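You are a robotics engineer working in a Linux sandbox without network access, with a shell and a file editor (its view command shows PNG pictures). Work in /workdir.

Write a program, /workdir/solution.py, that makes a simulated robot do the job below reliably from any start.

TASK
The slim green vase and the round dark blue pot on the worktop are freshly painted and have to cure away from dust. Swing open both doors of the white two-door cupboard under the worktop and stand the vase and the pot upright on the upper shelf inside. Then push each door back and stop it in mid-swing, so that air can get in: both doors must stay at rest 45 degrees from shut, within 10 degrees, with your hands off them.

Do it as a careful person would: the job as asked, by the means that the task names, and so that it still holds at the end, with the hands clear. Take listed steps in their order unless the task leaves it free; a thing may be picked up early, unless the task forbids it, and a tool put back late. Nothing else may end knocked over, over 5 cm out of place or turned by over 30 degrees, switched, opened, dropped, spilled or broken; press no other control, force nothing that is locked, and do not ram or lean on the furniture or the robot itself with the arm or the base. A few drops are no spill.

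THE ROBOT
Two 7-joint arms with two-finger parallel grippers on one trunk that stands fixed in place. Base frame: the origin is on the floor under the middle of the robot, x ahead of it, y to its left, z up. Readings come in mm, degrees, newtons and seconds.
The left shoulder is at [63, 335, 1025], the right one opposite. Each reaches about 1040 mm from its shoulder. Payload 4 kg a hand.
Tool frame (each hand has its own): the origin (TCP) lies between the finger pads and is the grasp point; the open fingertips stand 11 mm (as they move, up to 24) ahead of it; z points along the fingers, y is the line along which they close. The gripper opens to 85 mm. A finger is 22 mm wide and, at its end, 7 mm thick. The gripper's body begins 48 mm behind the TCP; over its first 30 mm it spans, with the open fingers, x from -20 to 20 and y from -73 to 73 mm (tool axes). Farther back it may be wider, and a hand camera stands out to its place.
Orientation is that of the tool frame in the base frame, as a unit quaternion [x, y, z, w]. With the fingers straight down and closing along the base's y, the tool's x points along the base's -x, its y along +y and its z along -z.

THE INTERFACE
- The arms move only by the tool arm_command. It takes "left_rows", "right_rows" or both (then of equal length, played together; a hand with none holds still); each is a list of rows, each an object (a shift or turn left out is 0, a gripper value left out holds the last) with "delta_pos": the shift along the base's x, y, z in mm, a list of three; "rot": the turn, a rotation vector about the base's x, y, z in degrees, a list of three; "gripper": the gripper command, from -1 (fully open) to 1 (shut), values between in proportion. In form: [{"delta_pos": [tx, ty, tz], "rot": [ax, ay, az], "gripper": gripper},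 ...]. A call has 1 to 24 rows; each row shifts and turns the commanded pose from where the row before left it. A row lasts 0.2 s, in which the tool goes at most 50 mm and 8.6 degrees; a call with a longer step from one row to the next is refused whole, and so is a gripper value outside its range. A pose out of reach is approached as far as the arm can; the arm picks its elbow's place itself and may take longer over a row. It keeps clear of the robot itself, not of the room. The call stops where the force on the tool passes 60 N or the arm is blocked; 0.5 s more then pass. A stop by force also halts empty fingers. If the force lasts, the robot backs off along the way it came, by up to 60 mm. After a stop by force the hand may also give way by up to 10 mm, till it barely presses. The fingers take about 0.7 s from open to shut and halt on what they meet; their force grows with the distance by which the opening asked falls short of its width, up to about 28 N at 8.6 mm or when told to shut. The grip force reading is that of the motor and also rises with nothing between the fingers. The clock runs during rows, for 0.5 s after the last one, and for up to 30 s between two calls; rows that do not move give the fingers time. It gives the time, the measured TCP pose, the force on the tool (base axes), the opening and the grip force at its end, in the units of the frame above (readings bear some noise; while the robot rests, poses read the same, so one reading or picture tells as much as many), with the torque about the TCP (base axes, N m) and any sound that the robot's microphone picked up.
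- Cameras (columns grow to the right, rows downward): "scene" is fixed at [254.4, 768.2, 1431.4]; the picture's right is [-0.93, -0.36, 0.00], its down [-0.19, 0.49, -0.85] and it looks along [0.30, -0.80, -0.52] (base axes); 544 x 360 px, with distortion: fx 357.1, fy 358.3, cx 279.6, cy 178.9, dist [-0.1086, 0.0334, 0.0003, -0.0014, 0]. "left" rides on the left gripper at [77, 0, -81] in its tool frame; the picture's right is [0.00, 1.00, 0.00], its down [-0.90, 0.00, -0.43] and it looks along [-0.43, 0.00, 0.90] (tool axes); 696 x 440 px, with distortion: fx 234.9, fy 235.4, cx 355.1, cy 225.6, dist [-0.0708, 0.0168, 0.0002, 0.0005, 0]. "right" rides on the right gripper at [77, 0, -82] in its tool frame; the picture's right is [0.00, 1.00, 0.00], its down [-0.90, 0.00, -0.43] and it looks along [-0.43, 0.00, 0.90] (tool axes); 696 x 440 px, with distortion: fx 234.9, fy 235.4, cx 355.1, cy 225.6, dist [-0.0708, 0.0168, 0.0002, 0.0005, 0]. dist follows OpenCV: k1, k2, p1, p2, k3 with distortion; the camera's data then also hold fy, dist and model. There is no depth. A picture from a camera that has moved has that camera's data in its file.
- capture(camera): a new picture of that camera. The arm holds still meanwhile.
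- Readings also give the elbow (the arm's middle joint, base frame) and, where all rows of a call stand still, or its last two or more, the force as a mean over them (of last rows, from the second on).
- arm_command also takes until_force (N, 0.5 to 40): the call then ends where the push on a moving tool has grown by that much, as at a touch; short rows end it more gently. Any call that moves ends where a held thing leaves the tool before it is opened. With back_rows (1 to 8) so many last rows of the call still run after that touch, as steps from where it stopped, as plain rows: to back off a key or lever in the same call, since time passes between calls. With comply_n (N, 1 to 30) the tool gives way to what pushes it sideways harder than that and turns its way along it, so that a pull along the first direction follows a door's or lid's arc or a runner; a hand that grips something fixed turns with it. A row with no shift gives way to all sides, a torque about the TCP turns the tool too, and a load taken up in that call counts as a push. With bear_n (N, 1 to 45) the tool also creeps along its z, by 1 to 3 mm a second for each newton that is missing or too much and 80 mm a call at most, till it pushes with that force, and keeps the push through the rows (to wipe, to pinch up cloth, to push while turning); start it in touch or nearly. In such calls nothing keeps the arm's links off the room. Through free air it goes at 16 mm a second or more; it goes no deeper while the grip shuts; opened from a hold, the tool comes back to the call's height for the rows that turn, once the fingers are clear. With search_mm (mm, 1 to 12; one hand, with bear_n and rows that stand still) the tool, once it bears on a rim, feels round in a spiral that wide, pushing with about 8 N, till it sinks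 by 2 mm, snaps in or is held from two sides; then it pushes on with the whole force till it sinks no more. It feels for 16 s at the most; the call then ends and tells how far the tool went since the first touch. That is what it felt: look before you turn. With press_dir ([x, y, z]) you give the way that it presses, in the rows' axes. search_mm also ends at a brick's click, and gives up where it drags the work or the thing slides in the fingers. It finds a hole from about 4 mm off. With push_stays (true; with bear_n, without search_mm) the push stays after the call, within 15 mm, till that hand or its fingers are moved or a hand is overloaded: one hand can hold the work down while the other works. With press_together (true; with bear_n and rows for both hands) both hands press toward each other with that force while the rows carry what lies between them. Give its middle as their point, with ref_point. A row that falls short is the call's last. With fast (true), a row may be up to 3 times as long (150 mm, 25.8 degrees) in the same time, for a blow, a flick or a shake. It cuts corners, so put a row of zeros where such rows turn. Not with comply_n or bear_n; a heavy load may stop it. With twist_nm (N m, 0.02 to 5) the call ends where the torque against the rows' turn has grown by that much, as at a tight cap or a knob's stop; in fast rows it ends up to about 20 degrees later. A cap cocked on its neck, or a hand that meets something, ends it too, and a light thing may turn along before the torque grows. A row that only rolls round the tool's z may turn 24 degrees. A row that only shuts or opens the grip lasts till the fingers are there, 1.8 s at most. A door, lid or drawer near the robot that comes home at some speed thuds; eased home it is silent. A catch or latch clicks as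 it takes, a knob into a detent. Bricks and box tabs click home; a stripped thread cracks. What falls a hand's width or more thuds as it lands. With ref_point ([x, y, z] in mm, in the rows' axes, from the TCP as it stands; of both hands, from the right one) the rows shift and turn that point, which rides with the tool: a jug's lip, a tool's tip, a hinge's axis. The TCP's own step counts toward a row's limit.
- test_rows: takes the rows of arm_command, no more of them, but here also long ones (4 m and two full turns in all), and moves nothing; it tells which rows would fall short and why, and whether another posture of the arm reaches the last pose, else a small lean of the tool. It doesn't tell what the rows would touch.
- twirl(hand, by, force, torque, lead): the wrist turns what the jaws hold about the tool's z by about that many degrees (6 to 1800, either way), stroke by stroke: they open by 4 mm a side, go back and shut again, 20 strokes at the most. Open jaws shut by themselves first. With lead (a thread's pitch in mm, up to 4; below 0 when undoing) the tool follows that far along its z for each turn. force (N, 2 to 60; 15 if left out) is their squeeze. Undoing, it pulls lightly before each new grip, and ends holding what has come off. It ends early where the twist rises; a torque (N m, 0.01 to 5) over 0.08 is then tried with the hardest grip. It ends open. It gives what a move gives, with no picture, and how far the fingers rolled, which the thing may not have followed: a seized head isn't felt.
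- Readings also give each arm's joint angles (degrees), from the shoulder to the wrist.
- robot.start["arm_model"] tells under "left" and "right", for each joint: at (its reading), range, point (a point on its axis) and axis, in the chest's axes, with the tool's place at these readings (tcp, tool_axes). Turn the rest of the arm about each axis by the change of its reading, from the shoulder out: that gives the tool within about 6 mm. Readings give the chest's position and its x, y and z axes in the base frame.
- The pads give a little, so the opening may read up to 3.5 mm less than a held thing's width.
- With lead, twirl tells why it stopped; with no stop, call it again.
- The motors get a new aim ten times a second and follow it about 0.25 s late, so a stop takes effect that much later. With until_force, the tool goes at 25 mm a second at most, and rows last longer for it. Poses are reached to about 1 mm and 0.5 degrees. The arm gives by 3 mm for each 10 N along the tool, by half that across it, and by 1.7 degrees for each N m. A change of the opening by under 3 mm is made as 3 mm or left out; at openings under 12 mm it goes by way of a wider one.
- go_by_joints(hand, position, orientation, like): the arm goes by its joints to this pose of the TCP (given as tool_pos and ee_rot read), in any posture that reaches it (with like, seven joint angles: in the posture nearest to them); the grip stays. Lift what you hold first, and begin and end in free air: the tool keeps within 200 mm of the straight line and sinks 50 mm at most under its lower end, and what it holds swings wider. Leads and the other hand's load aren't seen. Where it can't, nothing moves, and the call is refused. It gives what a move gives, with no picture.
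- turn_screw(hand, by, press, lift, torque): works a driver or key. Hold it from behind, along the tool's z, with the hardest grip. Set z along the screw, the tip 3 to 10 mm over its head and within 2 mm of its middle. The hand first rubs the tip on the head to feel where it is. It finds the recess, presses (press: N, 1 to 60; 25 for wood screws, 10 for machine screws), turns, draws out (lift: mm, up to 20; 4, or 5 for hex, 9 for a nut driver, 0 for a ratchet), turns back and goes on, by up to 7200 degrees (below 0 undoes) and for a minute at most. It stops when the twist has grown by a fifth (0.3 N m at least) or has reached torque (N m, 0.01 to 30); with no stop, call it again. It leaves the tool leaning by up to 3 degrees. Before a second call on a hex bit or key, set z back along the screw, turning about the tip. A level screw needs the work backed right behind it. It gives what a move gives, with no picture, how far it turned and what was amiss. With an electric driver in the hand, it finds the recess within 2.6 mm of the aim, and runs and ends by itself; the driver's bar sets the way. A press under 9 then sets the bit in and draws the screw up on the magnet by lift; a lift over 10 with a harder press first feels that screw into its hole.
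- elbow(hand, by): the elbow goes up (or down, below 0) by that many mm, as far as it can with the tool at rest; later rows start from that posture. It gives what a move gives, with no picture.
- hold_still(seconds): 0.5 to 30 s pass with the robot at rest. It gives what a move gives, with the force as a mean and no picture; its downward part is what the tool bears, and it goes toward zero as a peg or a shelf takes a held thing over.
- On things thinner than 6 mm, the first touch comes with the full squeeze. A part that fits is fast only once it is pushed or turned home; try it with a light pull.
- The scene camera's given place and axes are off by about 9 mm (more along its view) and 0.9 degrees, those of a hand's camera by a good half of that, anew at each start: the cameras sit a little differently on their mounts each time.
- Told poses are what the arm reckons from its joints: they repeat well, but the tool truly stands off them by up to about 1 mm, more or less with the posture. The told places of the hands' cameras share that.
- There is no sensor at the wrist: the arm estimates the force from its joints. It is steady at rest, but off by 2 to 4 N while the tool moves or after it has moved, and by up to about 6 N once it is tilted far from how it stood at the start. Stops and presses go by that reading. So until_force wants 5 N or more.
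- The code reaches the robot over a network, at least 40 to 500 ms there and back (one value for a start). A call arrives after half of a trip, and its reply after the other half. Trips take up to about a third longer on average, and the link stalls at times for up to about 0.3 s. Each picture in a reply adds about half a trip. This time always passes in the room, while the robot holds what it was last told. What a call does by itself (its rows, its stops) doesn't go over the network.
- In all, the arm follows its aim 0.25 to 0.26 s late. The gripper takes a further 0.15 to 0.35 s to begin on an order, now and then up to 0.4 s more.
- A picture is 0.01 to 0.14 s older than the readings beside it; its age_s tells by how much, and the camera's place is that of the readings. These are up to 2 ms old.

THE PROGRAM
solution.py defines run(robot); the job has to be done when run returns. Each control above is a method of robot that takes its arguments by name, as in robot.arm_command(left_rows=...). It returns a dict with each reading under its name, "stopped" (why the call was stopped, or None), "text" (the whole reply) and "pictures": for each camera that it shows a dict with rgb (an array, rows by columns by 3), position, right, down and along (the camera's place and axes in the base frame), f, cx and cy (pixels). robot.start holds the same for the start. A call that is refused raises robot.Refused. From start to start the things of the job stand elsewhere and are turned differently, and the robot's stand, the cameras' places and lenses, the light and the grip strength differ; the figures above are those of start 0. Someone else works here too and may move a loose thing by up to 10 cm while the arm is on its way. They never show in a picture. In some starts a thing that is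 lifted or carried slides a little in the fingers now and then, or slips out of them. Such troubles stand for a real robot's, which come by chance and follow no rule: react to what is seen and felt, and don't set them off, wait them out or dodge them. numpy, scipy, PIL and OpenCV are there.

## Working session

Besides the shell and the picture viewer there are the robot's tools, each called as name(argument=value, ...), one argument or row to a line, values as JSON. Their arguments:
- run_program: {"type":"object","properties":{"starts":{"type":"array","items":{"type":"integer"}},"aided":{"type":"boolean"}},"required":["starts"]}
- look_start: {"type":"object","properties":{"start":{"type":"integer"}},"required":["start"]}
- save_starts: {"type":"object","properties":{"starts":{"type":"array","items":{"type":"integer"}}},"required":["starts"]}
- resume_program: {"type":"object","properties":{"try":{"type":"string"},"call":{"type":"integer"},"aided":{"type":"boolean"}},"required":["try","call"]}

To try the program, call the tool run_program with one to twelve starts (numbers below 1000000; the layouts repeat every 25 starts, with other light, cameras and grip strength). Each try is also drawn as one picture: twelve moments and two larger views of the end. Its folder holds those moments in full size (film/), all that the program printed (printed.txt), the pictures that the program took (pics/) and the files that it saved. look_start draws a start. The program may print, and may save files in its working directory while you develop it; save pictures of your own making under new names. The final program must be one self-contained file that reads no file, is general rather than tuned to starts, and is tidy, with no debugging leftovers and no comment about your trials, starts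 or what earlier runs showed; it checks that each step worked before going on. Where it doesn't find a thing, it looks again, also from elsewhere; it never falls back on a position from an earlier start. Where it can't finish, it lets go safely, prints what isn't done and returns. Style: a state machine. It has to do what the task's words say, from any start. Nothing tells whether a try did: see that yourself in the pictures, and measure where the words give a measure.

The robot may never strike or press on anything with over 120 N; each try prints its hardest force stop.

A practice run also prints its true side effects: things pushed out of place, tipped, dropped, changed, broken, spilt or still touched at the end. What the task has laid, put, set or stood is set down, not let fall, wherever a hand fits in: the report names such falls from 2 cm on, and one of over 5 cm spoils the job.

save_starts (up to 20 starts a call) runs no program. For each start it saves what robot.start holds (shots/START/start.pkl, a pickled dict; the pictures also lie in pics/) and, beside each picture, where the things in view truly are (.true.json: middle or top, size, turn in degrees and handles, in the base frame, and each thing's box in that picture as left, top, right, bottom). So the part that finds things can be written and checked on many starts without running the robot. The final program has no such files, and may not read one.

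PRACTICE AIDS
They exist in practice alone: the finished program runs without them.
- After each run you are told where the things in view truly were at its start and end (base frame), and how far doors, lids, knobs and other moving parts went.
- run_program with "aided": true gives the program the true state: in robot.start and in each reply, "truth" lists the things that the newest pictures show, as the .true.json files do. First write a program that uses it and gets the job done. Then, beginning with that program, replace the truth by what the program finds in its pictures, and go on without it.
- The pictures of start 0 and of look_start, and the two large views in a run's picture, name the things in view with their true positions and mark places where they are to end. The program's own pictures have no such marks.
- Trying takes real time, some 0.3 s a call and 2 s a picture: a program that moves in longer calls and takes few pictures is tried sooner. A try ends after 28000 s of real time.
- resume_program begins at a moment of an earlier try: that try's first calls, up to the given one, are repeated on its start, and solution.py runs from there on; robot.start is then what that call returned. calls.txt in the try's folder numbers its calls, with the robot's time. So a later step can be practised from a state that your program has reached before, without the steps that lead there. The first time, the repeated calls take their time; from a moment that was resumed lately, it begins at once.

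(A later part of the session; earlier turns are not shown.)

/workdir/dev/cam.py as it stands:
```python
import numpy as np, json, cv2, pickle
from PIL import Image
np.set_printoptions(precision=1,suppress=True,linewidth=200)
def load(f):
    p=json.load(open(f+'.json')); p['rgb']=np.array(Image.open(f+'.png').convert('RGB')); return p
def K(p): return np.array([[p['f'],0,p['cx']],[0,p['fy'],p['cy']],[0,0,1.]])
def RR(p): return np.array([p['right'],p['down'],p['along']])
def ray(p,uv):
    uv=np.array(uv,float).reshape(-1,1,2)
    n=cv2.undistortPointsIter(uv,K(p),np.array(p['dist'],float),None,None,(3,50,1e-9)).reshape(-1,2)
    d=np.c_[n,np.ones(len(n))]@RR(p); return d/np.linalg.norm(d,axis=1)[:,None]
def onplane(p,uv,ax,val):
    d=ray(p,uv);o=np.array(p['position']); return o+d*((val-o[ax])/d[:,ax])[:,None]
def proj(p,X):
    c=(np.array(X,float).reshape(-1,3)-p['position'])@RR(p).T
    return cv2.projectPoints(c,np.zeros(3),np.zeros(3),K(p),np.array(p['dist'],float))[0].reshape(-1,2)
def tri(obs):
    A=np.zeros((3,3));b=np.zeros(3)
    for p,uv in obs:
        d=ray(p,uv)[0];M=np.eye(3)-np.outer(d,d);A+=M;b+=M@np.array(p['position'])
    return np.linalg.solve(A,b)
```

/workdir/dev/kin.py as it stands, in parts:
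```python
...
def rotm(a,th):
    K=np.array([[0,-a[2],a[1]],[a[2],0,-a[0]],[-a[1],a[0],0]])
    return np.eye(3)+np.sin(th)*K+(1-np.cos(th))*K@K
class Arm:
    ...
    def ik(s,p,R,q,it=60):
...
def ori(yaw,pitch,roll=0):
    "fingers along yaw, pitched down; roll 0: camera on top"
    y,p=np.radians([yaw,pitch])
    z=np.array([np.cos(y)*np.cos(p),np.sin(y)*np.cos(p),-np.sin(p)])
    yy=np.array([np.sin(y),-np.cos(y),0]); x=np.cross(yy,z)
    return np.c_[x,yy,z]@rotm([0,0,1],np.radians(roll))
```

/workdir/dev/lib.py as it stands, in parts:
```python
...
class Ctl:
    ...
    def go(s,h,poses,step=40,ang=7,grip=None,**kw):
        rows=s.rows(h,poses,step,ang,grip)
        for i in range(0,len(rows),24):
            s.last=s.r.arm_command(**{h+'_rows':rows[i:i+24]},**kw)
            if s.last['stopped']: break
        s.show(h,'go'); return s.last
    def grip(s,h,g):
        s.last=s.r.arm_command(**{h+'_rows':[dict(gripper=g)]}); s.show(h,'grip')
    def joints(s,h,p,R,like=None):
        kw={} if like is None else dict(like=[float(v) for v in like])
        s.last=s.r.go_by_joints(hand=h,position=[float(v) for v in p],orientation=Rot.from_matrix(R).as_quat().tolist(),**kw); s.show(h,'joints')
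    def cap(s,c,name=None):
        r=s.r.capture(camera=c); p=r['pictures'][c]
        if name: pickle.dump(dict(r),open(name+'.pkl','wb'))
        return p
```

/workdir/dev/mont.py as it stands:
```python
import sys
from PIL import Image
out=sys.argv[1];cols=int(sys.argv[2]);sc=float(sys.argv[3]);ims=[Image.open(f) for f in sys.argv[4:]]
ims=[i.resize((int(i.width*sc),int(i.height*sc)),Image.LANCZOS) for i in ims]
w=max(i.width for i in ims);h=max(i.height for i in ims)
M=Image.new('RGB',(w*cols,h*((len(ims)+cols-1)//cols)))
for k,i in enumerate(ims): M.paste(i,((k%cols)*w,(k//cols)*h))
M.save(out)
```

View /tmp/m.png

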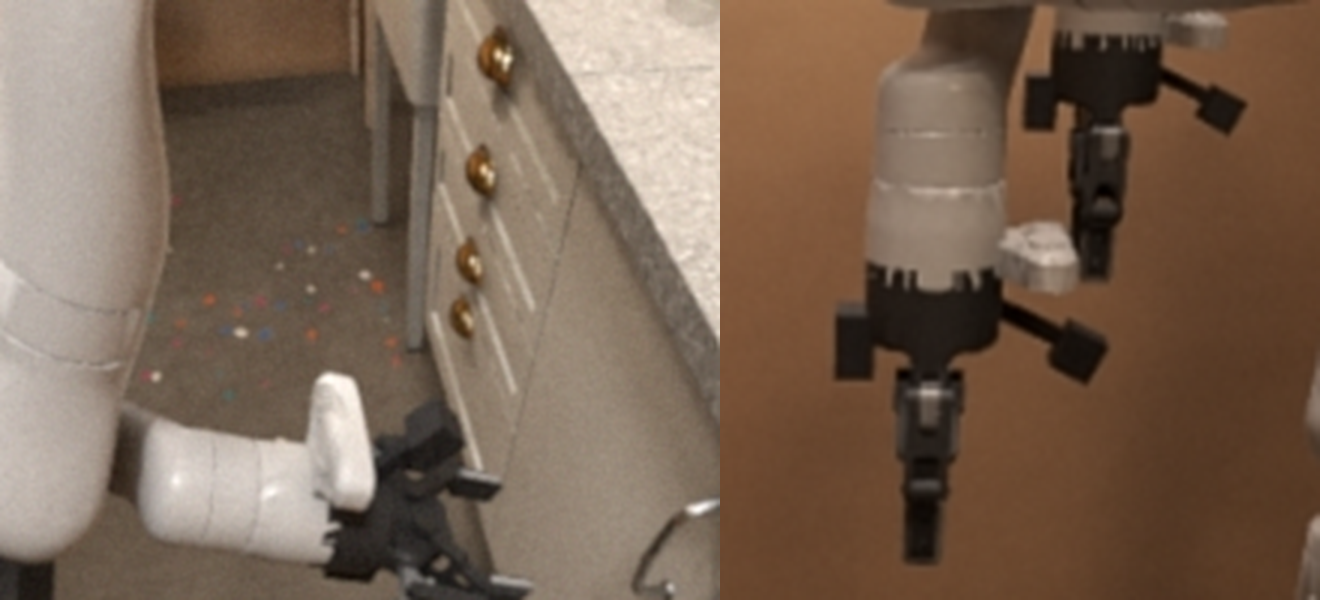

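```bash
cd /workdir; cat > solution.py <<'E'
import sys,os,time
sys.path.insert(0,'/workdir/dev')
from lib import *
def truth(r,n):
    return next((t for t in r['truth'] if t['name'].startswith(n)),None) if isinstance(r['truth'],list) else r['truth']
def run(robot):
    c=Ctl(robot)
    print(str(robot.start['truth'])[:300])
    for h,s,H in(('left',1,np.array([698,478,0.])),('right',-1,np.array([698,-420,0.]))):
        a=c.arm[h]
        def pose(th,back=0,psi=0,pitch=25):
            Rz=rotm([0,0,1],np.radians(-s*th))
            R=ori(s*(-th+psi),pitch)
            return H+Rz@np.array([-38,-s*402,710])-back*R[:,2],R
        p,R=pose(0,120)
        q=a.ik(p,R,[30,70,0,120,0,-80,0]);print(q)
        c.joints(h,p,R,q)
        c.grip(h,0)
        c.go(h,[pose(0,-3)],step=20)
        c.cap(h)
        c.grip(h,1)
        c.cap(h)
        for th in (0.5,1,2,4,8,15,25,35,45):
            c.go(h,[pose(t,-3) for t in np.linspace(last:=locals().get('last_th',0) if th>0.5 else 0,th,4)[1:]],step=20); last_th=th
        c.grip(h,0)
        print(truth(robot.capture(camera='scene'),h))
        c.grip(h,1)
        for th in (60,75,85,95):
            c.go(h,[pose(t,-3) for t in np.linspace(last_th,th,6)[1:]],step=20); last_th=th
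        c.grip(h,0)
        c.go(h,[pose(95,80)])
        p,R=c.pose(h)
        c.go(h,[(p+[0,0,330],ori(-s*60,60))])
        print(truth(robot.capture(camera='scene'),h))
E
```

```text
(no output)
```

run_program(
  starts=[4],
  aided=true,
)

```text
start 4: the program crashed; ended at 0 s after 0 calls; force stops 0; side effects: none; picture: runs/005_start4/film.png
truly, at the start (base frame, mm): left paint cupboard door middle [707.0, 253.0, 490.0], turned to 0.0 degrees (shut 0.0, open 108.0); right paint cupboard door middle [707.0, -195.0, 490.0], turned to 0.0 degrees (shut 0.0, open 108.0); poured vase middle [733.0, -105.0, 945.0], turned -30.0 degrees; marbled pot middle [755.0, 52.0, 920.0], turned -104.0 degrees
truly, at the end (base frame, mm): left paint cupboard door middle [707.0, 253.0, 490.0], turned to 0.0 degrees (shut 0.0, open 108.0); right paint cupboard door middle [707.0, -195.0, 490.0], turned to 0.0 degrees (shut 0.0, open 108.0); poured vase middle [733.0, -105.0, 945.0], turned -30.0 degrees; marbled pot middle [755.0, 52.0, 920.0], turned -104.0 degrees
truly, parts that move: left paint cupboard door turns from 0 (shut) to 108 (open) degrees: 0 at the start, 0 to 0 on the way, 0 at the end; right paint cupboard door turns from 0 (shut) to 108 (open) degrees: 0 at the start, 0 to 0 on the way, 0 at the end
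Traceback (most recent call last):
  File "solution.py", line 24
    c.go(h,[pose(t,-3) for t in np.linspace(last:=locals().get('last_th',0) if th>0.5 else 0,th,4)[1:]],step=20); last_th=th
                                            ^^^^^^^^^^^^^^^^^^^^^^^^^^^^^^^^^^^^^^^^^^^^^^^^
SyntaxError: assignment expression cannot be used in a comprehension iterable expression
```

```bash
cd /workdir; sed -i "s/last:=locals().get('last_th',0) if th>0.5 else 0,th,4/last_th,th,4/; s/        for th in (0.5,1/        last_th=0\n        for th in (0.5,1/" solution.py; python3 -m py_compile solution.py
```

```text
(no output)
```

run_program(
  starts=[4],
  aided=true,
)

```text
start 4: the program ran to its end; ended at 104 s after 52 calls; force stops 1, the hardest at 60 N; side effects: none; picture: runs/006_start4/film.png
truly, at the start (base frame, mm): left paint cupboard door middle [707.0, 253.0, 490.0], turned to 0.0 degrees (shut 0.0, open 108.0); right paint cupboard door middle [707.0, -195.0, 490.0], turned to 0.0 degrees (shut 0.0, open 108.0); poured vase middle [733.0, -105.0, 945.0], turned -30.0 degrees; marbled pot middle [755.0, 52.0, 920.0], turned -104.0 degrees
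truly, at the end (base frame, mm): left paint cupboard door middle [474.0, 490.0, 490.0], turned to 95.6 degrees (shut 0.0, open 108.0); right paint cupboard door middle [474.0, -430.0, 490.0], turned to 95.0 degrees (shut 0.0, open 108.0); poured vase middle [733.0, -105.0, 945.0], turned -30.0 degrees; top paint cupboard shelf top [980.0, 29.0, 500.0], turned -90.0 degrees; marbled pot middle [755.0, 52.0, 920.0], turned -104.0 degrees
truly, parts that move: left paint cupboard door turns from 0 (shut) to 108 (open) degrees: 0 at the start, 0 to 95.6 on the way, 95.6 at the end; right paint cupboard door turns from 0 (shut) to 108 (open) degrees: 0 at the start, 0 to 95 on the way, 95 at the end; kitchen scale tare button slides from 0 (shut) to 2 (open) mm: -0 at the start, -0 to -0 on the way, -0 at the end
 ] F [1.6 1.2 6.2] T [0.14, 0.37, -0.58] w 10.8 22.1 q [ 37.7  74.4  -6.7 122.4 -25.3 -82.8  -1.1] stop None
go t 79.0 right [496.9 -70.3 709. ] F [2.8 1.  5.8] T [0.41, 0.18, -0.54] w 10.8 21.7 q [  36.5   80.5   -1.   135.3  -11.2 -100.3   -6.2] stop None
go t 81.2 right [ 438.3 -111.6  708.5] F [ 3.3 -0.8  7.1] T [0.3, 0.41, -0.26] w 10.8 22.0 q [  10.5   92.3   -9.1  144.6   19.9 -115.2   28.6] stop None
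go t 85.4 right [ 413.2 -133.6  708. ] F [3.5 1.  3.7] T [0.44, 0.2, -0.28] w 10.8 21.8 q [-57.1 125.5 -45.5 145.4  21.9 -65.8 113. ] stop None
grip t 87.8 right [ 413.2 -133.5  708. ] F [ 0.8  2.7 -2.1] T [0.37, 0.27, -0.37] w 42.5 0.1 q [-57.1 125.5 -45.4 145.4  22.1 -65.8 112.8] stop None
{'name': 'right paint cupboard door', 'centre': [562.0, -241.0, 490.0], 'handles': [[411.0, -136.0, 707.0]], 'moves': 'turns', 'axis': [0.0, 0.0, 1.0], 'pivot': [698.0, -420.0, 490.0], 'now': 39.7, 'shut_open': [0.0, 108.0]}
grip t 89.8 right [ 413.3 -133.6  708. ] F [ 0.7  3.1 -2. ] T [0.41, 0.32, -0.45] w 10.8 22.2 q [-57.1 125.5 -45.4 145.4  22.1 -65.8 112.8] stop None
go t 90.8 right [ 413.3 -133.6  708. ] F [ 1.   2.7 -2.2] T [0.39, 0.36, -0.4] w 10.8 21.8 q [-57.1 125.5 -45.4 145.4  22.1 -65.8 112.8] stop None
go t 92.0 right [ 408.  -138.9  708.1] F [-1.9  6.3  2.1] T [0.16, 0.44, -0.41] w 10.8 21.9 q [-63.  126.2 -45.5 145.4  18.7 -59.6 118.1] stop None
go t 96.2 right [ 294.  -420.8  708.8] F [-5.1  0.7  2.9] T [1.02, 0.36, 0.05] w 10.8 21.7 q [-94.9  91.7 -52.2 101.5  22.6  63.5 120.2] stop None
go t 98.0 right [ 300.4 -491.4  708.6] F [-7.8 -0.2  3.8] T [0.84, 0.37, -0.03] w 10.8 21.7 q [-87.7  91.2 -53.6  83.8  22.8  82.5 126.7] stop None
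grip t 99.9 right [ 300.3 -491.5  708.6] F [-0.8  0.9 -1.6] T [0.7, 0.35, -0.05] w 42.5 0.1 q [-87.7  91.1 -53.6  83.9  22.8  82.5 126.7] stop None
go t 101.3 right [ 306.4 -527.5  724.4] F [-0.4 -0.9 -1.1] T [0.77, 0.5, 0.27] w 42.5 0.0 q [-86.9  90.2 -54.4  77.1  21.4  89.1 128.4] stop stopped in row 3 (right hand): the force on the tool passed its limit at 60 N (the readings are from after the stop); the commanded pose is now the measured one
go t 103.9 right [ 306.6 -528.5 1054.4] F [-0.4  0.9 -0.3] T [0.06, 0.26, -0.07] w 42.5 0.0 q [-115.2   29.2  -77.7   99.    -1.    78.7   98.1] stop None
{'name': 'right paint cupboard door', 'centre': [474.0, -430.0, 490.0], 'handles': [[301.0, -494.0, 707.0]], 'moves': 'turns', 'axis': [0.0, 0.0, 1.0], 'pivot': [698.0, -420.0, 490.0], 'now': 95.0, 'shut_open': [0.0, 108.0]}
```

```bash
cd /workdir/runs/006_start4; head -32 printed.txt | cut -c1-200; ls pics | grep png
```

```text
[{'name': 'left paint cupboard door', 'centre': [707.0, 253.0, 490.0], 'handles': [[658.0, 76.0, 707.0]], 'moves': 'turns', 'axis': [0.0, 0.0, -1.0], 'pivot': [698.0, 478.0, 490.0], 'now': 0.0, 'shut_
[ 39.8  66.6 -13.1 124.  -46.5 -80.6   1.2]
joints t 9.3 left [551.3  75.8 760.6] F [ 2.7 -2.3 -1.4] T [0.56, -0.22, 0.28] w 85.1 0.1 q [ 41.3  66.1 -11.2 124.  -46.9 -78.9   0. ] stop None
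grip t 11.4 left [551.4  75.7 760.8] F [ 2.9 -2.3 -1.3] T [0.57, -0.2, 0.27] w 42.5 0.1 q [ 41.3  66.1 -11.2 124.  -46.9 -78.9   0.1] stop None
go t 13.5 left [662.6  76.4 708.4] F [ 0.1 -1.1 -1.3] T [0.45, -0.39, 0.02] w 42.5 0.1 q [ 33.6  72.6  -6.  106.  -37.6 -67.2   6.1] stop None
grip t 15.5 left [662.5  75.6 708.9] F [ 0.4 -2.8 -1. ] T [0.37, -0.42, 0.03] w 10.8 21.5 q [ 33.6  72.5  -6.  106.1 -37.6 -67.1   6.1] stop None
go t 17.4 left [660.6  75.7 708.9] F [ 2.7 -3.6 -0.4] T [0.42, -0.27, -0.16] w 10.8 21.9 q [ 33.7  72.5  -6.  106.5 -37.3 -67.5   5.8] stop None
go t 18.8 left [657.   76.2 708.8] F [ 7.9 -5.3 -0.8] T [0.36, -0.01, -0.04] w 10.8 21.9 q [ 33.7  72.5  -6.  107.2 -36.9 -68.    5.3] stop None
go t 20.2 left [648.9  76.9 709.1] F [ 9.1 -6.5 -0.6] T [0.44, -0.22, -0.05] w 10.8 21.8 q [ 33.6  72.6  -5.8 109.2 -34.9 -69.6   3.9] stop None
go t 21.7 left [635.3  78.8 709. ] F [ 7.6 -7.  -1.7] T [0.62, -0.15, 0.14] w 10.8 22.3 q [ 33.6  72.9  -5.4 112.4 -31.8 -72.5   1.7] stop None
go t 23.1 left [604.3  84.9 709. ] F [ 1.7 -6.  -0.8] T [0.39, -0.32, 0.04] w 10.8 21.4 q [ 33.6  73.4  -4.8 118.9 -27.1 -77.9  -1.5] stop None
go t 24.5 left [558.9  98.8 709. ] F [ 1.1 -6.   1.2] T [0.45, -0.36, 0.0] w 10.8 22.0 q [ 32.6  76.3  -2.  128.4 -17.  -89.2  -5.9] stop None
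go t 26.5 left [495.3 128.4 709.1] F [-2.1 -7.7  3.3] T [0.56, -0.19, 0.07] w 10.8 22.1 q [  30.2   84.4    6.   140.    -1.6 -108.9   -7.9] stop None
go t 31.1 left [437.  168.9 709.4] F [-2.8 -7.4  4.5] T [0.5, -0.14, -0.09] w 10.8 21.7 q [-30.7 101.4 -24.9 145.5  37.4 -89.8  68. ] stop None
go t 33.3 left [387.8 218.1 709.7] F [-3.7 -7.   5.9] T [0.29, -0.11, -0.24] w 10.8 21.9 q [-73.  105.1 -32.4 144.1  37.8 -41.1  94.2] stop None
grip t 35.1 left [387.6 218.3 709.7] F [ 1.5 -2.5 -0.7] T [0.31, 0.0, -0.18] w 42.5 0.2 q [-73.  105.  -32.4 144.1  37.8 -41.1  94.2] stop None
{'name': 'left paint cupboard door', 'centre': [545.0, 313.0, 490.0], 'handles': [[385.0, 222.0, 707.0]], 'moves': 'turns', 'axis': [0.0, 0.0, -1.0], 'pivot': [698.0, 478.0, 490.0], 'now': 45.2, 'shut
grip t 37.1 left [387.6 218.3 709.7] F [ 1.7 -2.2 -0.7] T [0.23, -0.09, -0.19] w 10.8 22.0 q [-73.  105.  -32.4 144.1  37.8 -41.1  94.2] stop None
go t 39.9 left [332.  306.2 709.6] F [-5.1 -5.6  7.8] T [0.34, 0.04, -0.49] w 10.8 21.7 q [-101.7   99.7  -48.2  130.6   48.3   18.1   86.8] stop None
go t 42.8 left [299.9 410.5 709.7] F [-9.4 -3.9 11.5] T [0.02, -0.07, -0.46] w 10.8 21.8 q [-105.6   99.7  -61.1  108.6   35.8   58.9  103.5] stop None
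go t 44.5 left [294.4 480.2 709.6] F [-10.5  -1.4  14.5] T [0.01, -0.12, -0.49] w 10.8 21.6 q [-99.8  98.9 -64.7  91.5  32.9  78.6 112.2] stop None
go t 46.4 left [301.3 550.8 709.4] F [-10.8   1.   16.4] T [0.05, -0.03, -0.59] w 10.8 21.7 q [-89.8  98.1 -65.6  71.3  32.5  96.9 122.6] stop None
grip t 48.6 left [301.3 550.9 709.4] F [ 1.  -1.3 -0.5] T [0.12, -0.02, -0.38] w 42.5 0.1 q [-89.9  98.  -65.5  71.4  32.4  96.7 122.6] stop None
go t 50.0 left [311.6 621.3 737.8] F [ 2.2 -0.6 -1.3] T [-0.05, 0.01, -0.54] w 42.5 0.1 q [-85.3  96.1 -66.2  54.3  30.4 109.1 128.3] stop None
go t 52.7 left [ 311.6  620.7 1067.3] F [ 0.3 -0.8 -1.5] T [0.08, 0.05, -0.1] w 42.5 0.0 q [-108.6   45.   -82.8   81.9   14.4   89.9   89. ] stop None
{'name': 'left paint cupboard door', 'centre': [474.0, 490.0, 490.0], 'handles': [[302.0, 556.0, 707.0]], 'moves': 'turns', 'axis': [0.0, 0.0, -1.0], 'pivot': [698.0, 478.0, 490.0], 'now': 95.6, 'shut
[ 45.4  66.1 -13.9 115.8 -53.7 -75.8   7.2]
joints t 62.1 right [551.5 -18.2 760.8] F [-0.7  3.5 -0.7] T [0.0, 0.26, -0.54] w 85.1 0.1 q [ 44.8  66.2 -14.7 115.8 -53.4 -76.3   7.5] stop None
grip t 63.7 right [551.3 -18.3 760.6] F [-0.6  3.6 -0.6] T [-0.02, 0.3, -0.57] w 42.8 0.0 q [ 44.8  66.3 -14.7 115.9 -53.4 -76.4   7.5] stop None
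go t 66.1 right [662.6 -18.1 708.7] F [-1.5  2.3 -0.3] T [0.09, 0.19, -0.53] w 42.8 0.0 q [ 38.   73.3  -8.7  98.6 -45.5 -64.7  13. ] stop None
grip t 68.0 right [662.6 -18.1 709.1] F [-1.5  2.7  0.3] T [0.02, 0.33, -0.5] w 10.8 21.8 q [ 38.   73.3  -8.7  98.7 -45.4 -64.7  12.9] stop None
go t 69.8 right [659.5 -18.4 709.2] F [1.8 4.8 0.7] T [-0.09, -0.02, -0.89] w 10.8 21.3 q [ 38.   73.2  -8.6  99.4 -44.6 -65.1  12.2] stop None
000_left.png
000_right.png
000_scene.png
005_left.png
008_left.png
021_scene.png
032_scene.png
037_right.png
040_right.png
054_scene.png
065_scene.png
```

View /workdir/runs/006_start4/film.png

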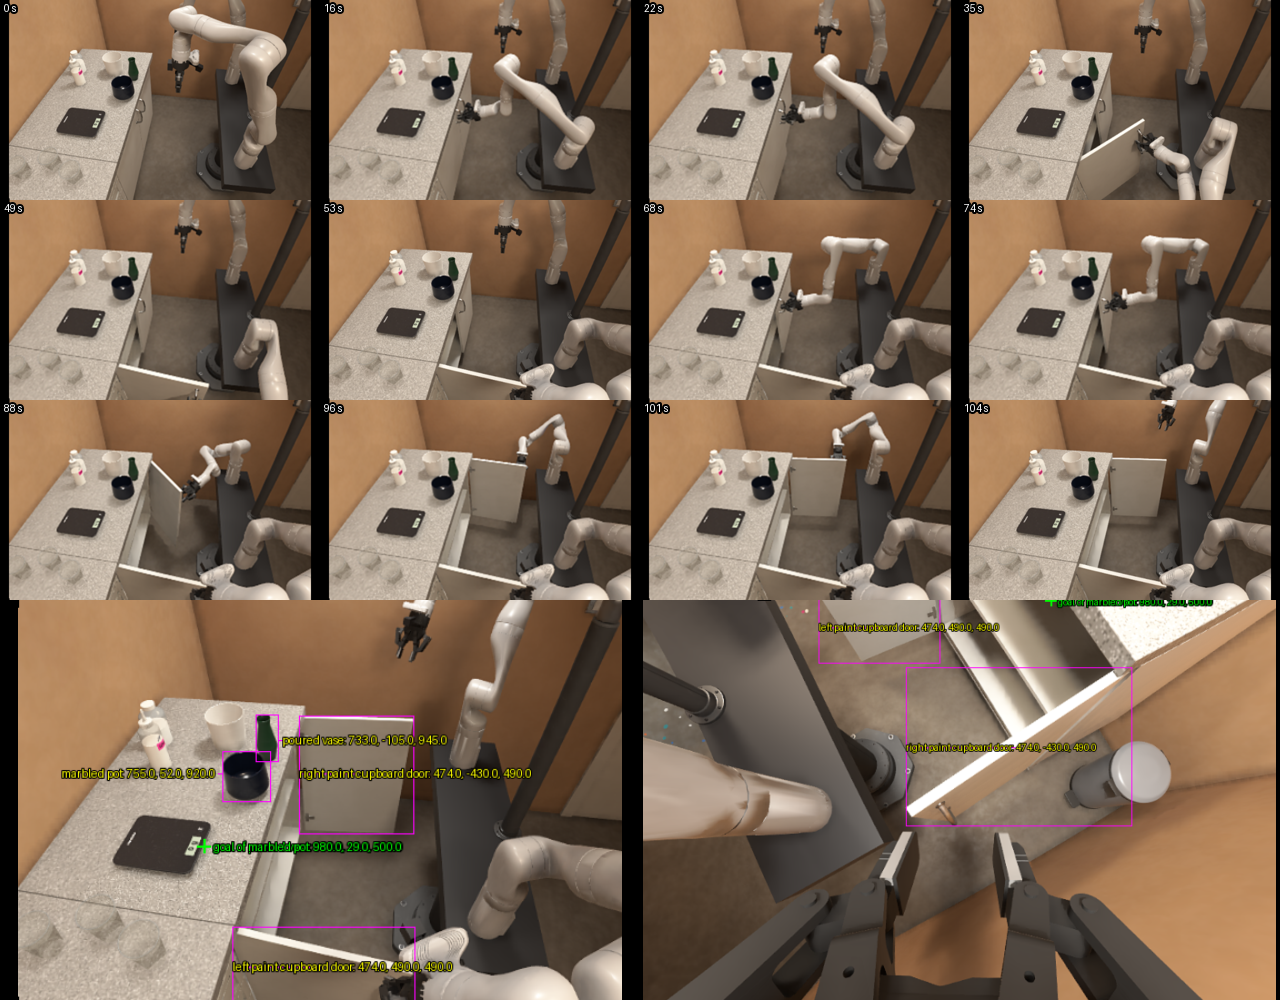

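```bash
cd /workdir; cat > solution.py <<'E'
import sys,os,time
sys.path.insert(0,'/workdir/dev')
from lib import *
def truth(r,n):
    return next((t for t in r['truth'] if t['name'].startswith(n)),None)
def run(robot):
    c=Ctl(robot,pickle.load(open('/workdir/shots/4/start.pkl','rb')))
    print(robot.start.keys())
    h='left';a=c.arm[h]
    c.grip(h,-1)
    p,R=np.array([480,100,1050.]),ori(-20,60)
    c.joints(h,p,R,a.ik(p,R,[30,30,0,120,0,-30,0]))
    c.cap(h)
    c.go(h,[([560,30,720],ori(-15,25))]);c.cap(h)
    print(robot.capture(camera=h)['truth'])
    c.go(h,[([640,200,620],ori(0,15))]);c.cap(h)
    c.go(h,[([640,200,700],ori(-40,15))]);c.cap(h)
    c.go(h,[([560,30,720],ori(-15,25))])
    c.go(h,[([560,52,1080],ori(0,45))]);c.cap(h)
    c.go(h,[([740,52,1100],ori(0,80))]);c.cap(h)
    c.go(h,[([600,-80,1050],ori(-10,30))]);c.cap(h)
    c.go(h,[([600,0,920],ori(-10,10))]);c.cap(h)
E
```

```text
(no output)
```

resume_program(
  try="runs/006_start4",
  call=52,
  aided=true,
)

```text
start 4: the program ran to its end; ended at 144 s after 19 calls; force stops 0; side effects: none; picture: runs/007_start4/film.png
truly, at the start (base frame, mm): left paint cupboard door middle [707.0, 253.0, 490.0], turned to 0.0 degrees (shut 0.0, open 108.0); right paint cupboard door middle [707.0, -195.0, 490.0], turned to 0.0 degrees (shut 0.0, open 108.0); poured vase middle [733.0, -105.0, 945.0], turned -30.0 degrees; marbled pot middle [755.0, 52.0, 920.0], turned -104.0 degrees
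truly, at the end (base frame, mm): left paint cupboard door middle [474.0, 490.0, 490.0], turned to 95.6 degrees (shut 0.0, open 108.0); right paint cupboard door middle [475.0, -448.0, 490.0], turned to 99.6 degrees (shut 0.0, open 108.0); poured vase middle [733.0, -105.0, 945.0], turned -30.0 degrees; marbled pot middle [755.0, 52.0, 920.0], turned -104.0 degrees; rinse tub middle [880.0, -159.0, 930.0], turned 0.0 degrees; kitchen scale tare button middle [834.0, 236.0, 889.0], slid to -0.0 (shut 0.0, open 2.0); kitchen scale middle [920.0, 291.0, 879.0], turned -90.0 degrees
truly, parts that move: left paint cupboard door turns from 0 (shut) to 108 (open) degrees: 0 at the start, 0 to 95.6 on the way, 95.6 at the end; right paint cupboard door turns from 0 (shut) to 108 (open) degrees: 0 at the start, 0 to 99.6 on the way, 99.6 at the end; kitchen scale tare button slides from 0 (shut) to 2 (open) mm: -0 at the start, -0 to -0 on the way, -0 at the end
ts t 115.4 left [ 479.8  100.2 1050.6] F [ 0.9 -0.1 -0.3] T [0.22, 0.15, -0.18] w 85.1 0.1 q [ 57.5   5.   27.2 109.    5.3  37.2 -14.1] stop None
go t 118.7 left [559.7  30.  719.9] F [ 1.2 -1.2  0.1] T [0.44, -0.08, -0.11] w 85.1 0.0 q [ 69.9  78.1  31.  123.1 -24.8 -62.7 -40. ] stop None
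[{'name': 'left paint cupboard door', 'centre': [474.0, 490.0, 490.0], 'handles': [[302.0, 556.0, 707.0]], 'moves': 'turns', 'axis': [0.0, 0.0, -1.0], 'pivot': [698.0, 478.0, 490.0], 'now': 95.6, 'shut_open': [0.0, 108.0]}, {'name': 'right paint cupboard door', 'centre': [475.0, -448.0, 490.0], 'handles': [[308.0, -526.0, 707.0]], 'moves': 'turns', 'axis': [0.0, 0.0, 1.0], 'pivot': [698.0, -420.0, 490.0], 'now': 99.6, 'shut_open': [0.0, 108.0]}, {'name': 'poured vase', 'centre': [733.0, -105.0, 945.0], 'size': [67.0, 65.0, 151.0], 'yaw': -30.0, 'tilt': 0, 'foot_top_z': [870.0, 1021.0]}, {'name': 'top paint cupboard shelf', 'top': [980.0, 29.0, 500.0], 'size': [856.0, 494.0], 'yaw': -90.0}, {'name': 'marbled pot', 'centre': [755.0, 52.0, 920.0], 'size': [129.0, 126.0, 100.0], 'yaw': -104.0, 'tilt': 0, 'foot_top_z': [870.0, 970.0]}, {'name': 'kitchen scale tare button', 'centre': [834.0, 236.0, 889.0], 'handles': [[834.0, 236.0, 891.0]], 'moves': 'slides', 'axis': [0.0, 0.0, -1.0], 'now': -0.0, 'shut_open': [0.0, 2.0]}, {'name': 'rinse tub', 'centre': [880.0, -159.0, 930.0], 'size': [126.0, 123.0, 120.0], 'yaw': 0.0, 'tilt': 0, 'foot_top_z': [870.0, 990.0]}]
go t 122.2 left [640.5 199.  619.9] F [ 1.1 -1.2 -1.5] T [0.34, -0.45, 0.07] w 85.1 0.1 q [ 55.5 101.8  31.8 107.3 -39.5 -70.1 -44.8] stop None
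go t 125.3 left [640.  200.8 700.7] F [ 1.3 -0.7 -0.8] T [0.29, -0.19, -0.32] w 85.1 0.1 q [  38.   110.1   62.4  111.2   -4.1 -115.2  -63.3] stop None
go t 127.6 left [559.7  29.9 720.1] F [ 1.1 -1.  -0.6] T [0.36, -0.15, 0.01] w 85.1 0.0 q [ 66.3  76.   26.5 123.1 -25.6 -64.5 -33.6] stop None
go t 130.8 left [ 560.7   52.2 1080.5] F [ 0.9 -0.5 -1.3] T [0.27, -0.17, 0.01] w 85.1 0.1 q [ 97.1  31.8  81.2 100.9 -20.7  32.2 -16.4] stop None
go t 135.0 left [ 713.7   52.5 1096.1] F [ 0.  -1.3 -0.8] T [0.23, -0.06, -0.07] w 85.1 0.1 q [ 27.5  58.5  67.8   2.4 -60.  106.6 -22.4] stop None
go t 138.8 left [ 600.5  -80.  1049.7] F [-0.1 -1.2 -1.6] T [0.31, -0.23, 0.02] w 85.1 0.0 q [ 97.1  54.9  84.9  99.1 -73.2  22.   20.2] stop None
go t 143.1 left [599.8  -0.4 919.3] F [ 0.4 -1.6 -1.6] T [0.54, -0.47, 0.02] w 85.1 0.1 q [  97.6  105.7   96.2  123.3 -156.5   40.8   55.4] stop None
```

```bash
cd /workdir/runs/007_start4/pics; ls *.png | tr '\n' ' '; python3 /workdir/dev/mont.py /tmp/m.png 2 0.9 $(ls *_left.png | grep -v ^000 | tail -8)
```

```text
067_scene.png 071_left.png 073_left.png 074_left.png 077_left.png 079_left.png 083_left.png 085_left.png 088_left.png 090_left.png 
```

View /tmp/m.png

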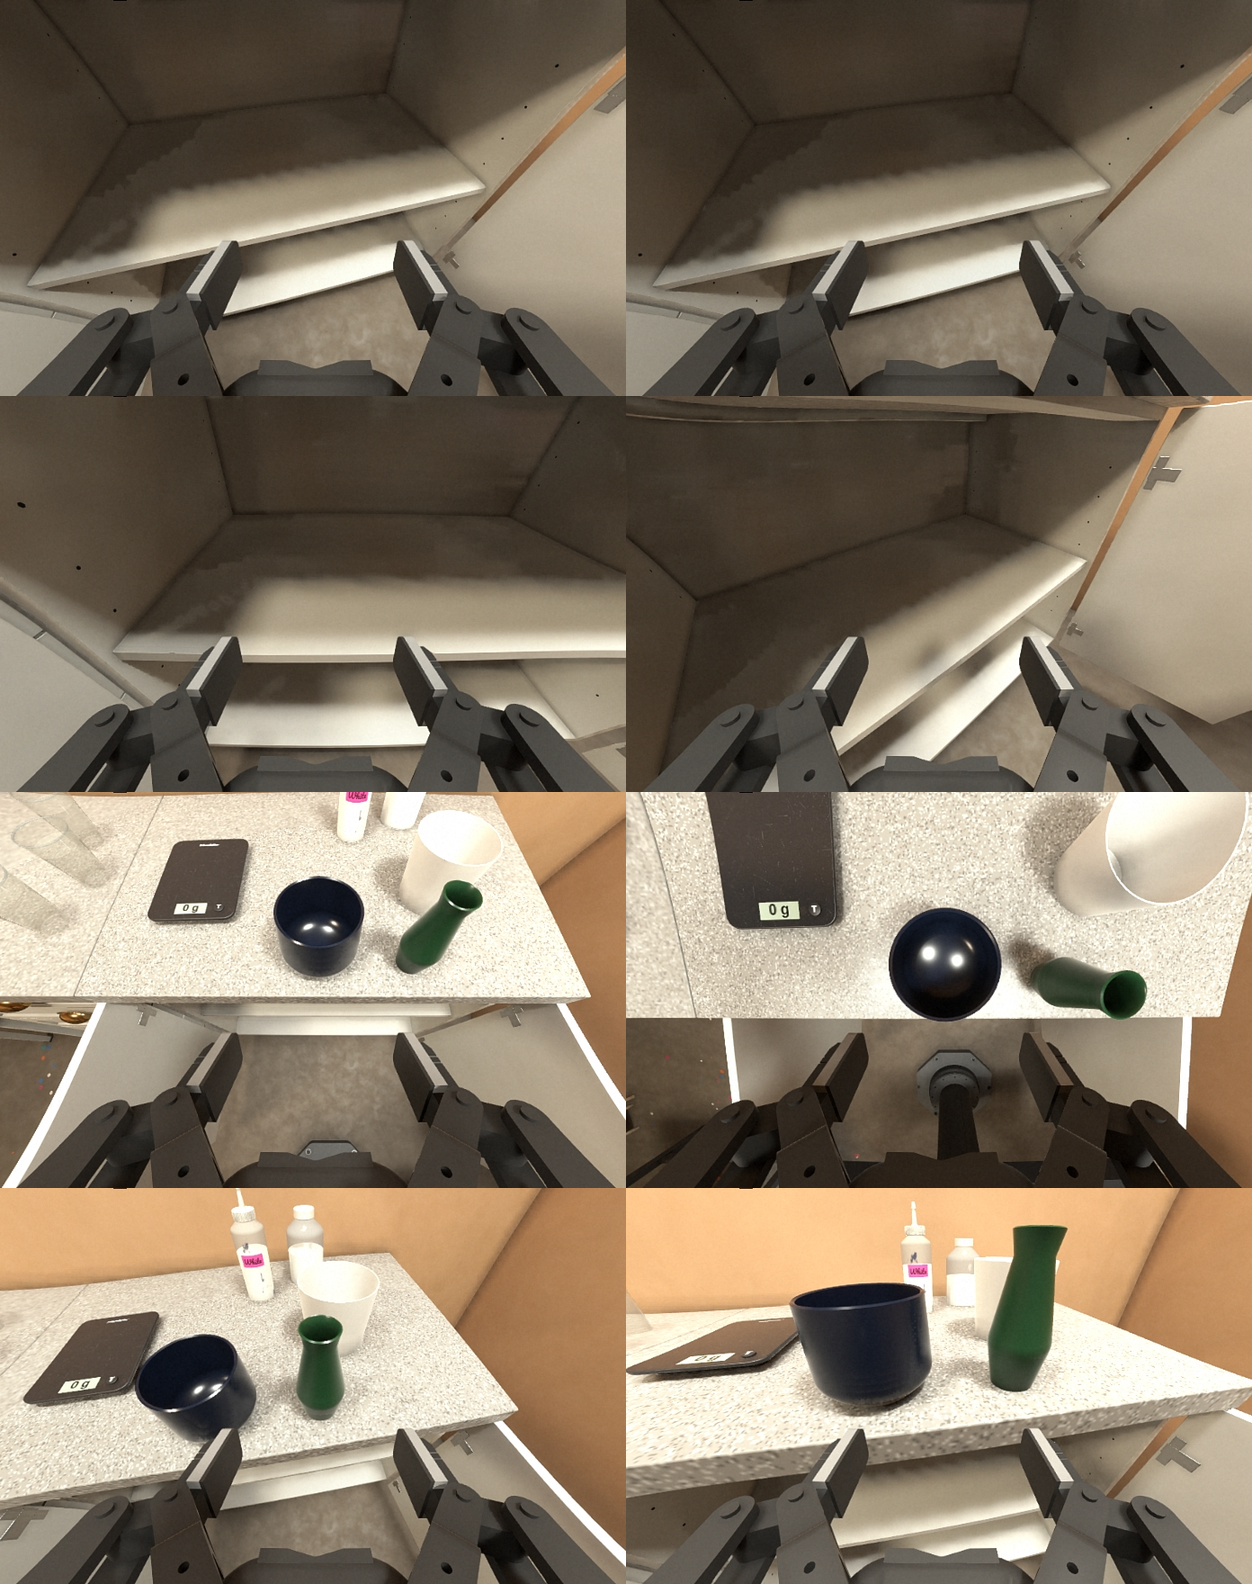

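```bash
cd /workdir; python3 - <<'E'
import sys;sys.path.insert(0,'dev')
from cam import *
a=load('runs/006_start4/pics/065_scene');b=load('runs/007_start4/pics/067_scene');c=load('runs/007_start4/pics/090_left')
A=Image.fromarray(a['rgb']).crop((220,60,440,260)).resize((440,400));B=Image.fromarray(b['rgb']).crop((220,60,440,260)).resize((440,400))
C=Image.fromarray(c['rgb']).crop((170,20,510,260)).resize((1020,720),Image.LANCZOS)
M=Image.new('RGB',(1460,800));M.paste(A,(0,0));M.paste(B,(0,400));M.paste(C,(440,0));M.save('/tmp/m.png')
E
head -c 1200 runs/007_start4/printed.txt; head -5 runs/007_start4/calls.txt; tail -22 runs/007_start4/calls.txt | head -5
```

```text
dict_keys(['stopped', 'text', 'time', 'left_tool_pos', 'left_ee_rot', 'left_contact_force', 'left_torque', 'left_gripper_width', 'left_gripper_force', 'left_joint angles', 'left_elbow', 'right_tool_pos', 'right_ee_rot', 'right_contact_force', 'right_torque', 'right_gripper_width', 'right_gripper_force', 'right_joint angles', 'right_elbow', 'chest position', 'chest axes', 'stops so far', 'taken', 'truth', 'pictures', 'arm_model'])
grip t 107.0 left [ 311.6  620.7 1067.1] F [0.5 0.2 0.2] T [0.05, 0.05, -0.24] w 85.1 0.0 q [-108.5   45.2  -82.7   81.7   14.4   90.1   89.1] stop None
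joints t 115.4 left [ 479.8  100.2 1050.6] F [ 0.9 -0.1 -0.3] T [0.22, 0.15, -0.18] w 85.1 0.1 q [ 57.5   5.   27.2 109.    5.3  37.2 -14.1] stop None
go t 118.7 left [559.7  30.  719.9] F [ 1.2 -1.2  0.1] T [0.44, -0.08, -0.11] w 85.1 0.0 q [ 69.9  78.1  31.  123.1 -24.8 -62.7 -40. ] stop None
[{'name': 'left paint cupboard door', 'centre': [474.0, 490.0, 490.0], 'handles': [[302.0, 556.0, 707.0]], 'moves': 'turns', 'axis': [0.0, 0.0, -1.0], 'pivot': [698.0, 478.0, 490.0], 'now': 95.6, 'shut_open': [0.0, 108.0]}, {'name': 'right paint cupboard door', 'centre': [475.0, -448.0, 490.0], 'handles': [[308.0, -1 9.3 s go_by_joints
2 11.4 s arm_command
3 13.5 s arm_command
4 13.8 s capture
5 15.5 s arm_command
50 102.0 s arm_command
51 104.8 s arm_command
52 105.0 s capture
53 107.0 s arm_command
54 115.4 s go_by_joints
```

View /tmp/m.png

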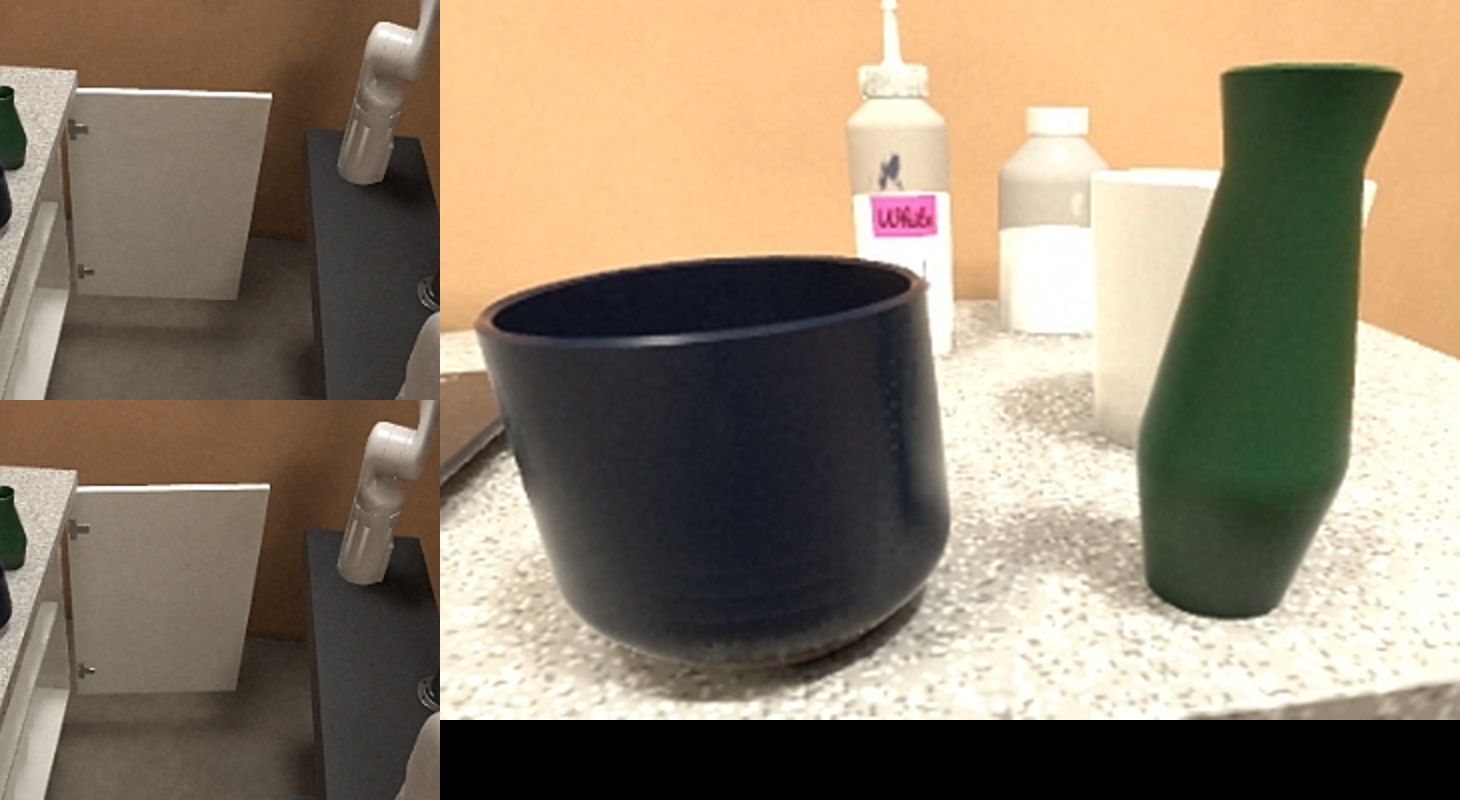

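```bash
cd /workdir; python3 - <<'E'
import sys;sys.path.insert(0,'dev')
from cam import *
c=load('runs/007_start4/pics/090_left')
def prof(pts,ax):
    uv=(np.array(pts,float)-[440,0]+.5)/3+[170,20]-.5
    d=ray(c,uv);o=np.array(c['position'])
    t=((np.array(ax)-o[:2])*d[:,:2]).sum(1)/(d[:,:2]**2).sum(1)
    X=o+d*t[:,None]
    print(np.c_[X[:,2]-870,np.linalg.norm(X[:,:2]-ax,axis=1)].T)
prof([(1222,75),(1224,160),(1215,200),(1180,320),(1140,440),(1139,470),(1144,570)],(733,-105))
prof([(1403,75),(1367,160),(1362,200),(1356,320),(1349,450),(1340,485),(1286,585)],(733,-105))
prof([(476,330),(505,430),(545,560),(575,615),(620,648)],(755,52))
prof([(928,285),(938,400),(950,520),(944,560),(918,605)],(755,52))
d=load('runs/007_start4/pics/085_left')
print(onplane(d,[((890-626)/.9,(963-792)/.9),((1001-626)/.9,(963-792)/.9),((945-626)/.9,(908-792)/.9),((945-626)/.9,(1020-792)/.9)],2,970))
print(onplane(d,[((1102-626)/.9,(995-792)/.9),((1146-626)/.9,(995-792)/.9)],2,1021))
print('edge',onplane(d,[((760-626)/.9,(1018-792)/.9),((1219-626)/.9,(1017-792)/.9)],2,870))
d=load('runs/007_start4/pics/083_left')
print('edge',onplane(d,[((200)/.9,(997-792)/.9),((590)/.9,(996-792)/.9),(493/.9,(797-792)/.9),(103/.9,(996-792)/.9)],2,870))
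d=load('runs/007_start4/pics/079_left')
print('top',onplane(d,[((1000-626)/.9,(409-396)/.9),((1150-626)/.9,(417-396)/.9),((1100-626)/.9,(405-396)/.9)],0,716))
E
```

```text
[[152.7 133.8 124.1  91.8  53.6  43.    3.8]
 [ 23.2  19.7  20.6  25.8  33.5  32.7  26.4]]
[[153.1 135.  125.9  96.4  59.5  48.1   8.1]
 [ 19.7  16.1  17.2  23.1  30.7  31.   23.3]]
[[101.8  77.1  39.2  18.8   0.7]
 [ 60.1  62.1  64.9  63.1  54.6]]
[[102.5  69.3  28.2  12.1  -8.2]
 [ 59.1  60.5  62.7  60.   49.6]]
[[761.4 110.8 970. ]
 [761.4  -7.2 970. ]
 [817.   52.4 970. ]
 [698.8  52.4 970. ]]
[[ 736.1  -84.5 1021. ]
 [ 736.1 -126.3 1021. ]]
edge [[ 670.   362.2  870. ]
 [ 670.4 -422.2  870. ]]
edge [[ 667.9  248.5  870. ]
 [ 672.5 -421.7  870. ]
 [1241.9 -416.4  870. ]
 [ 668.9  423.5  870. ]]
top [[ 716.    89.9  806.6]
 [ 716.  -298.2  815.2]
 [ 716.   -78.   818. ]]
```

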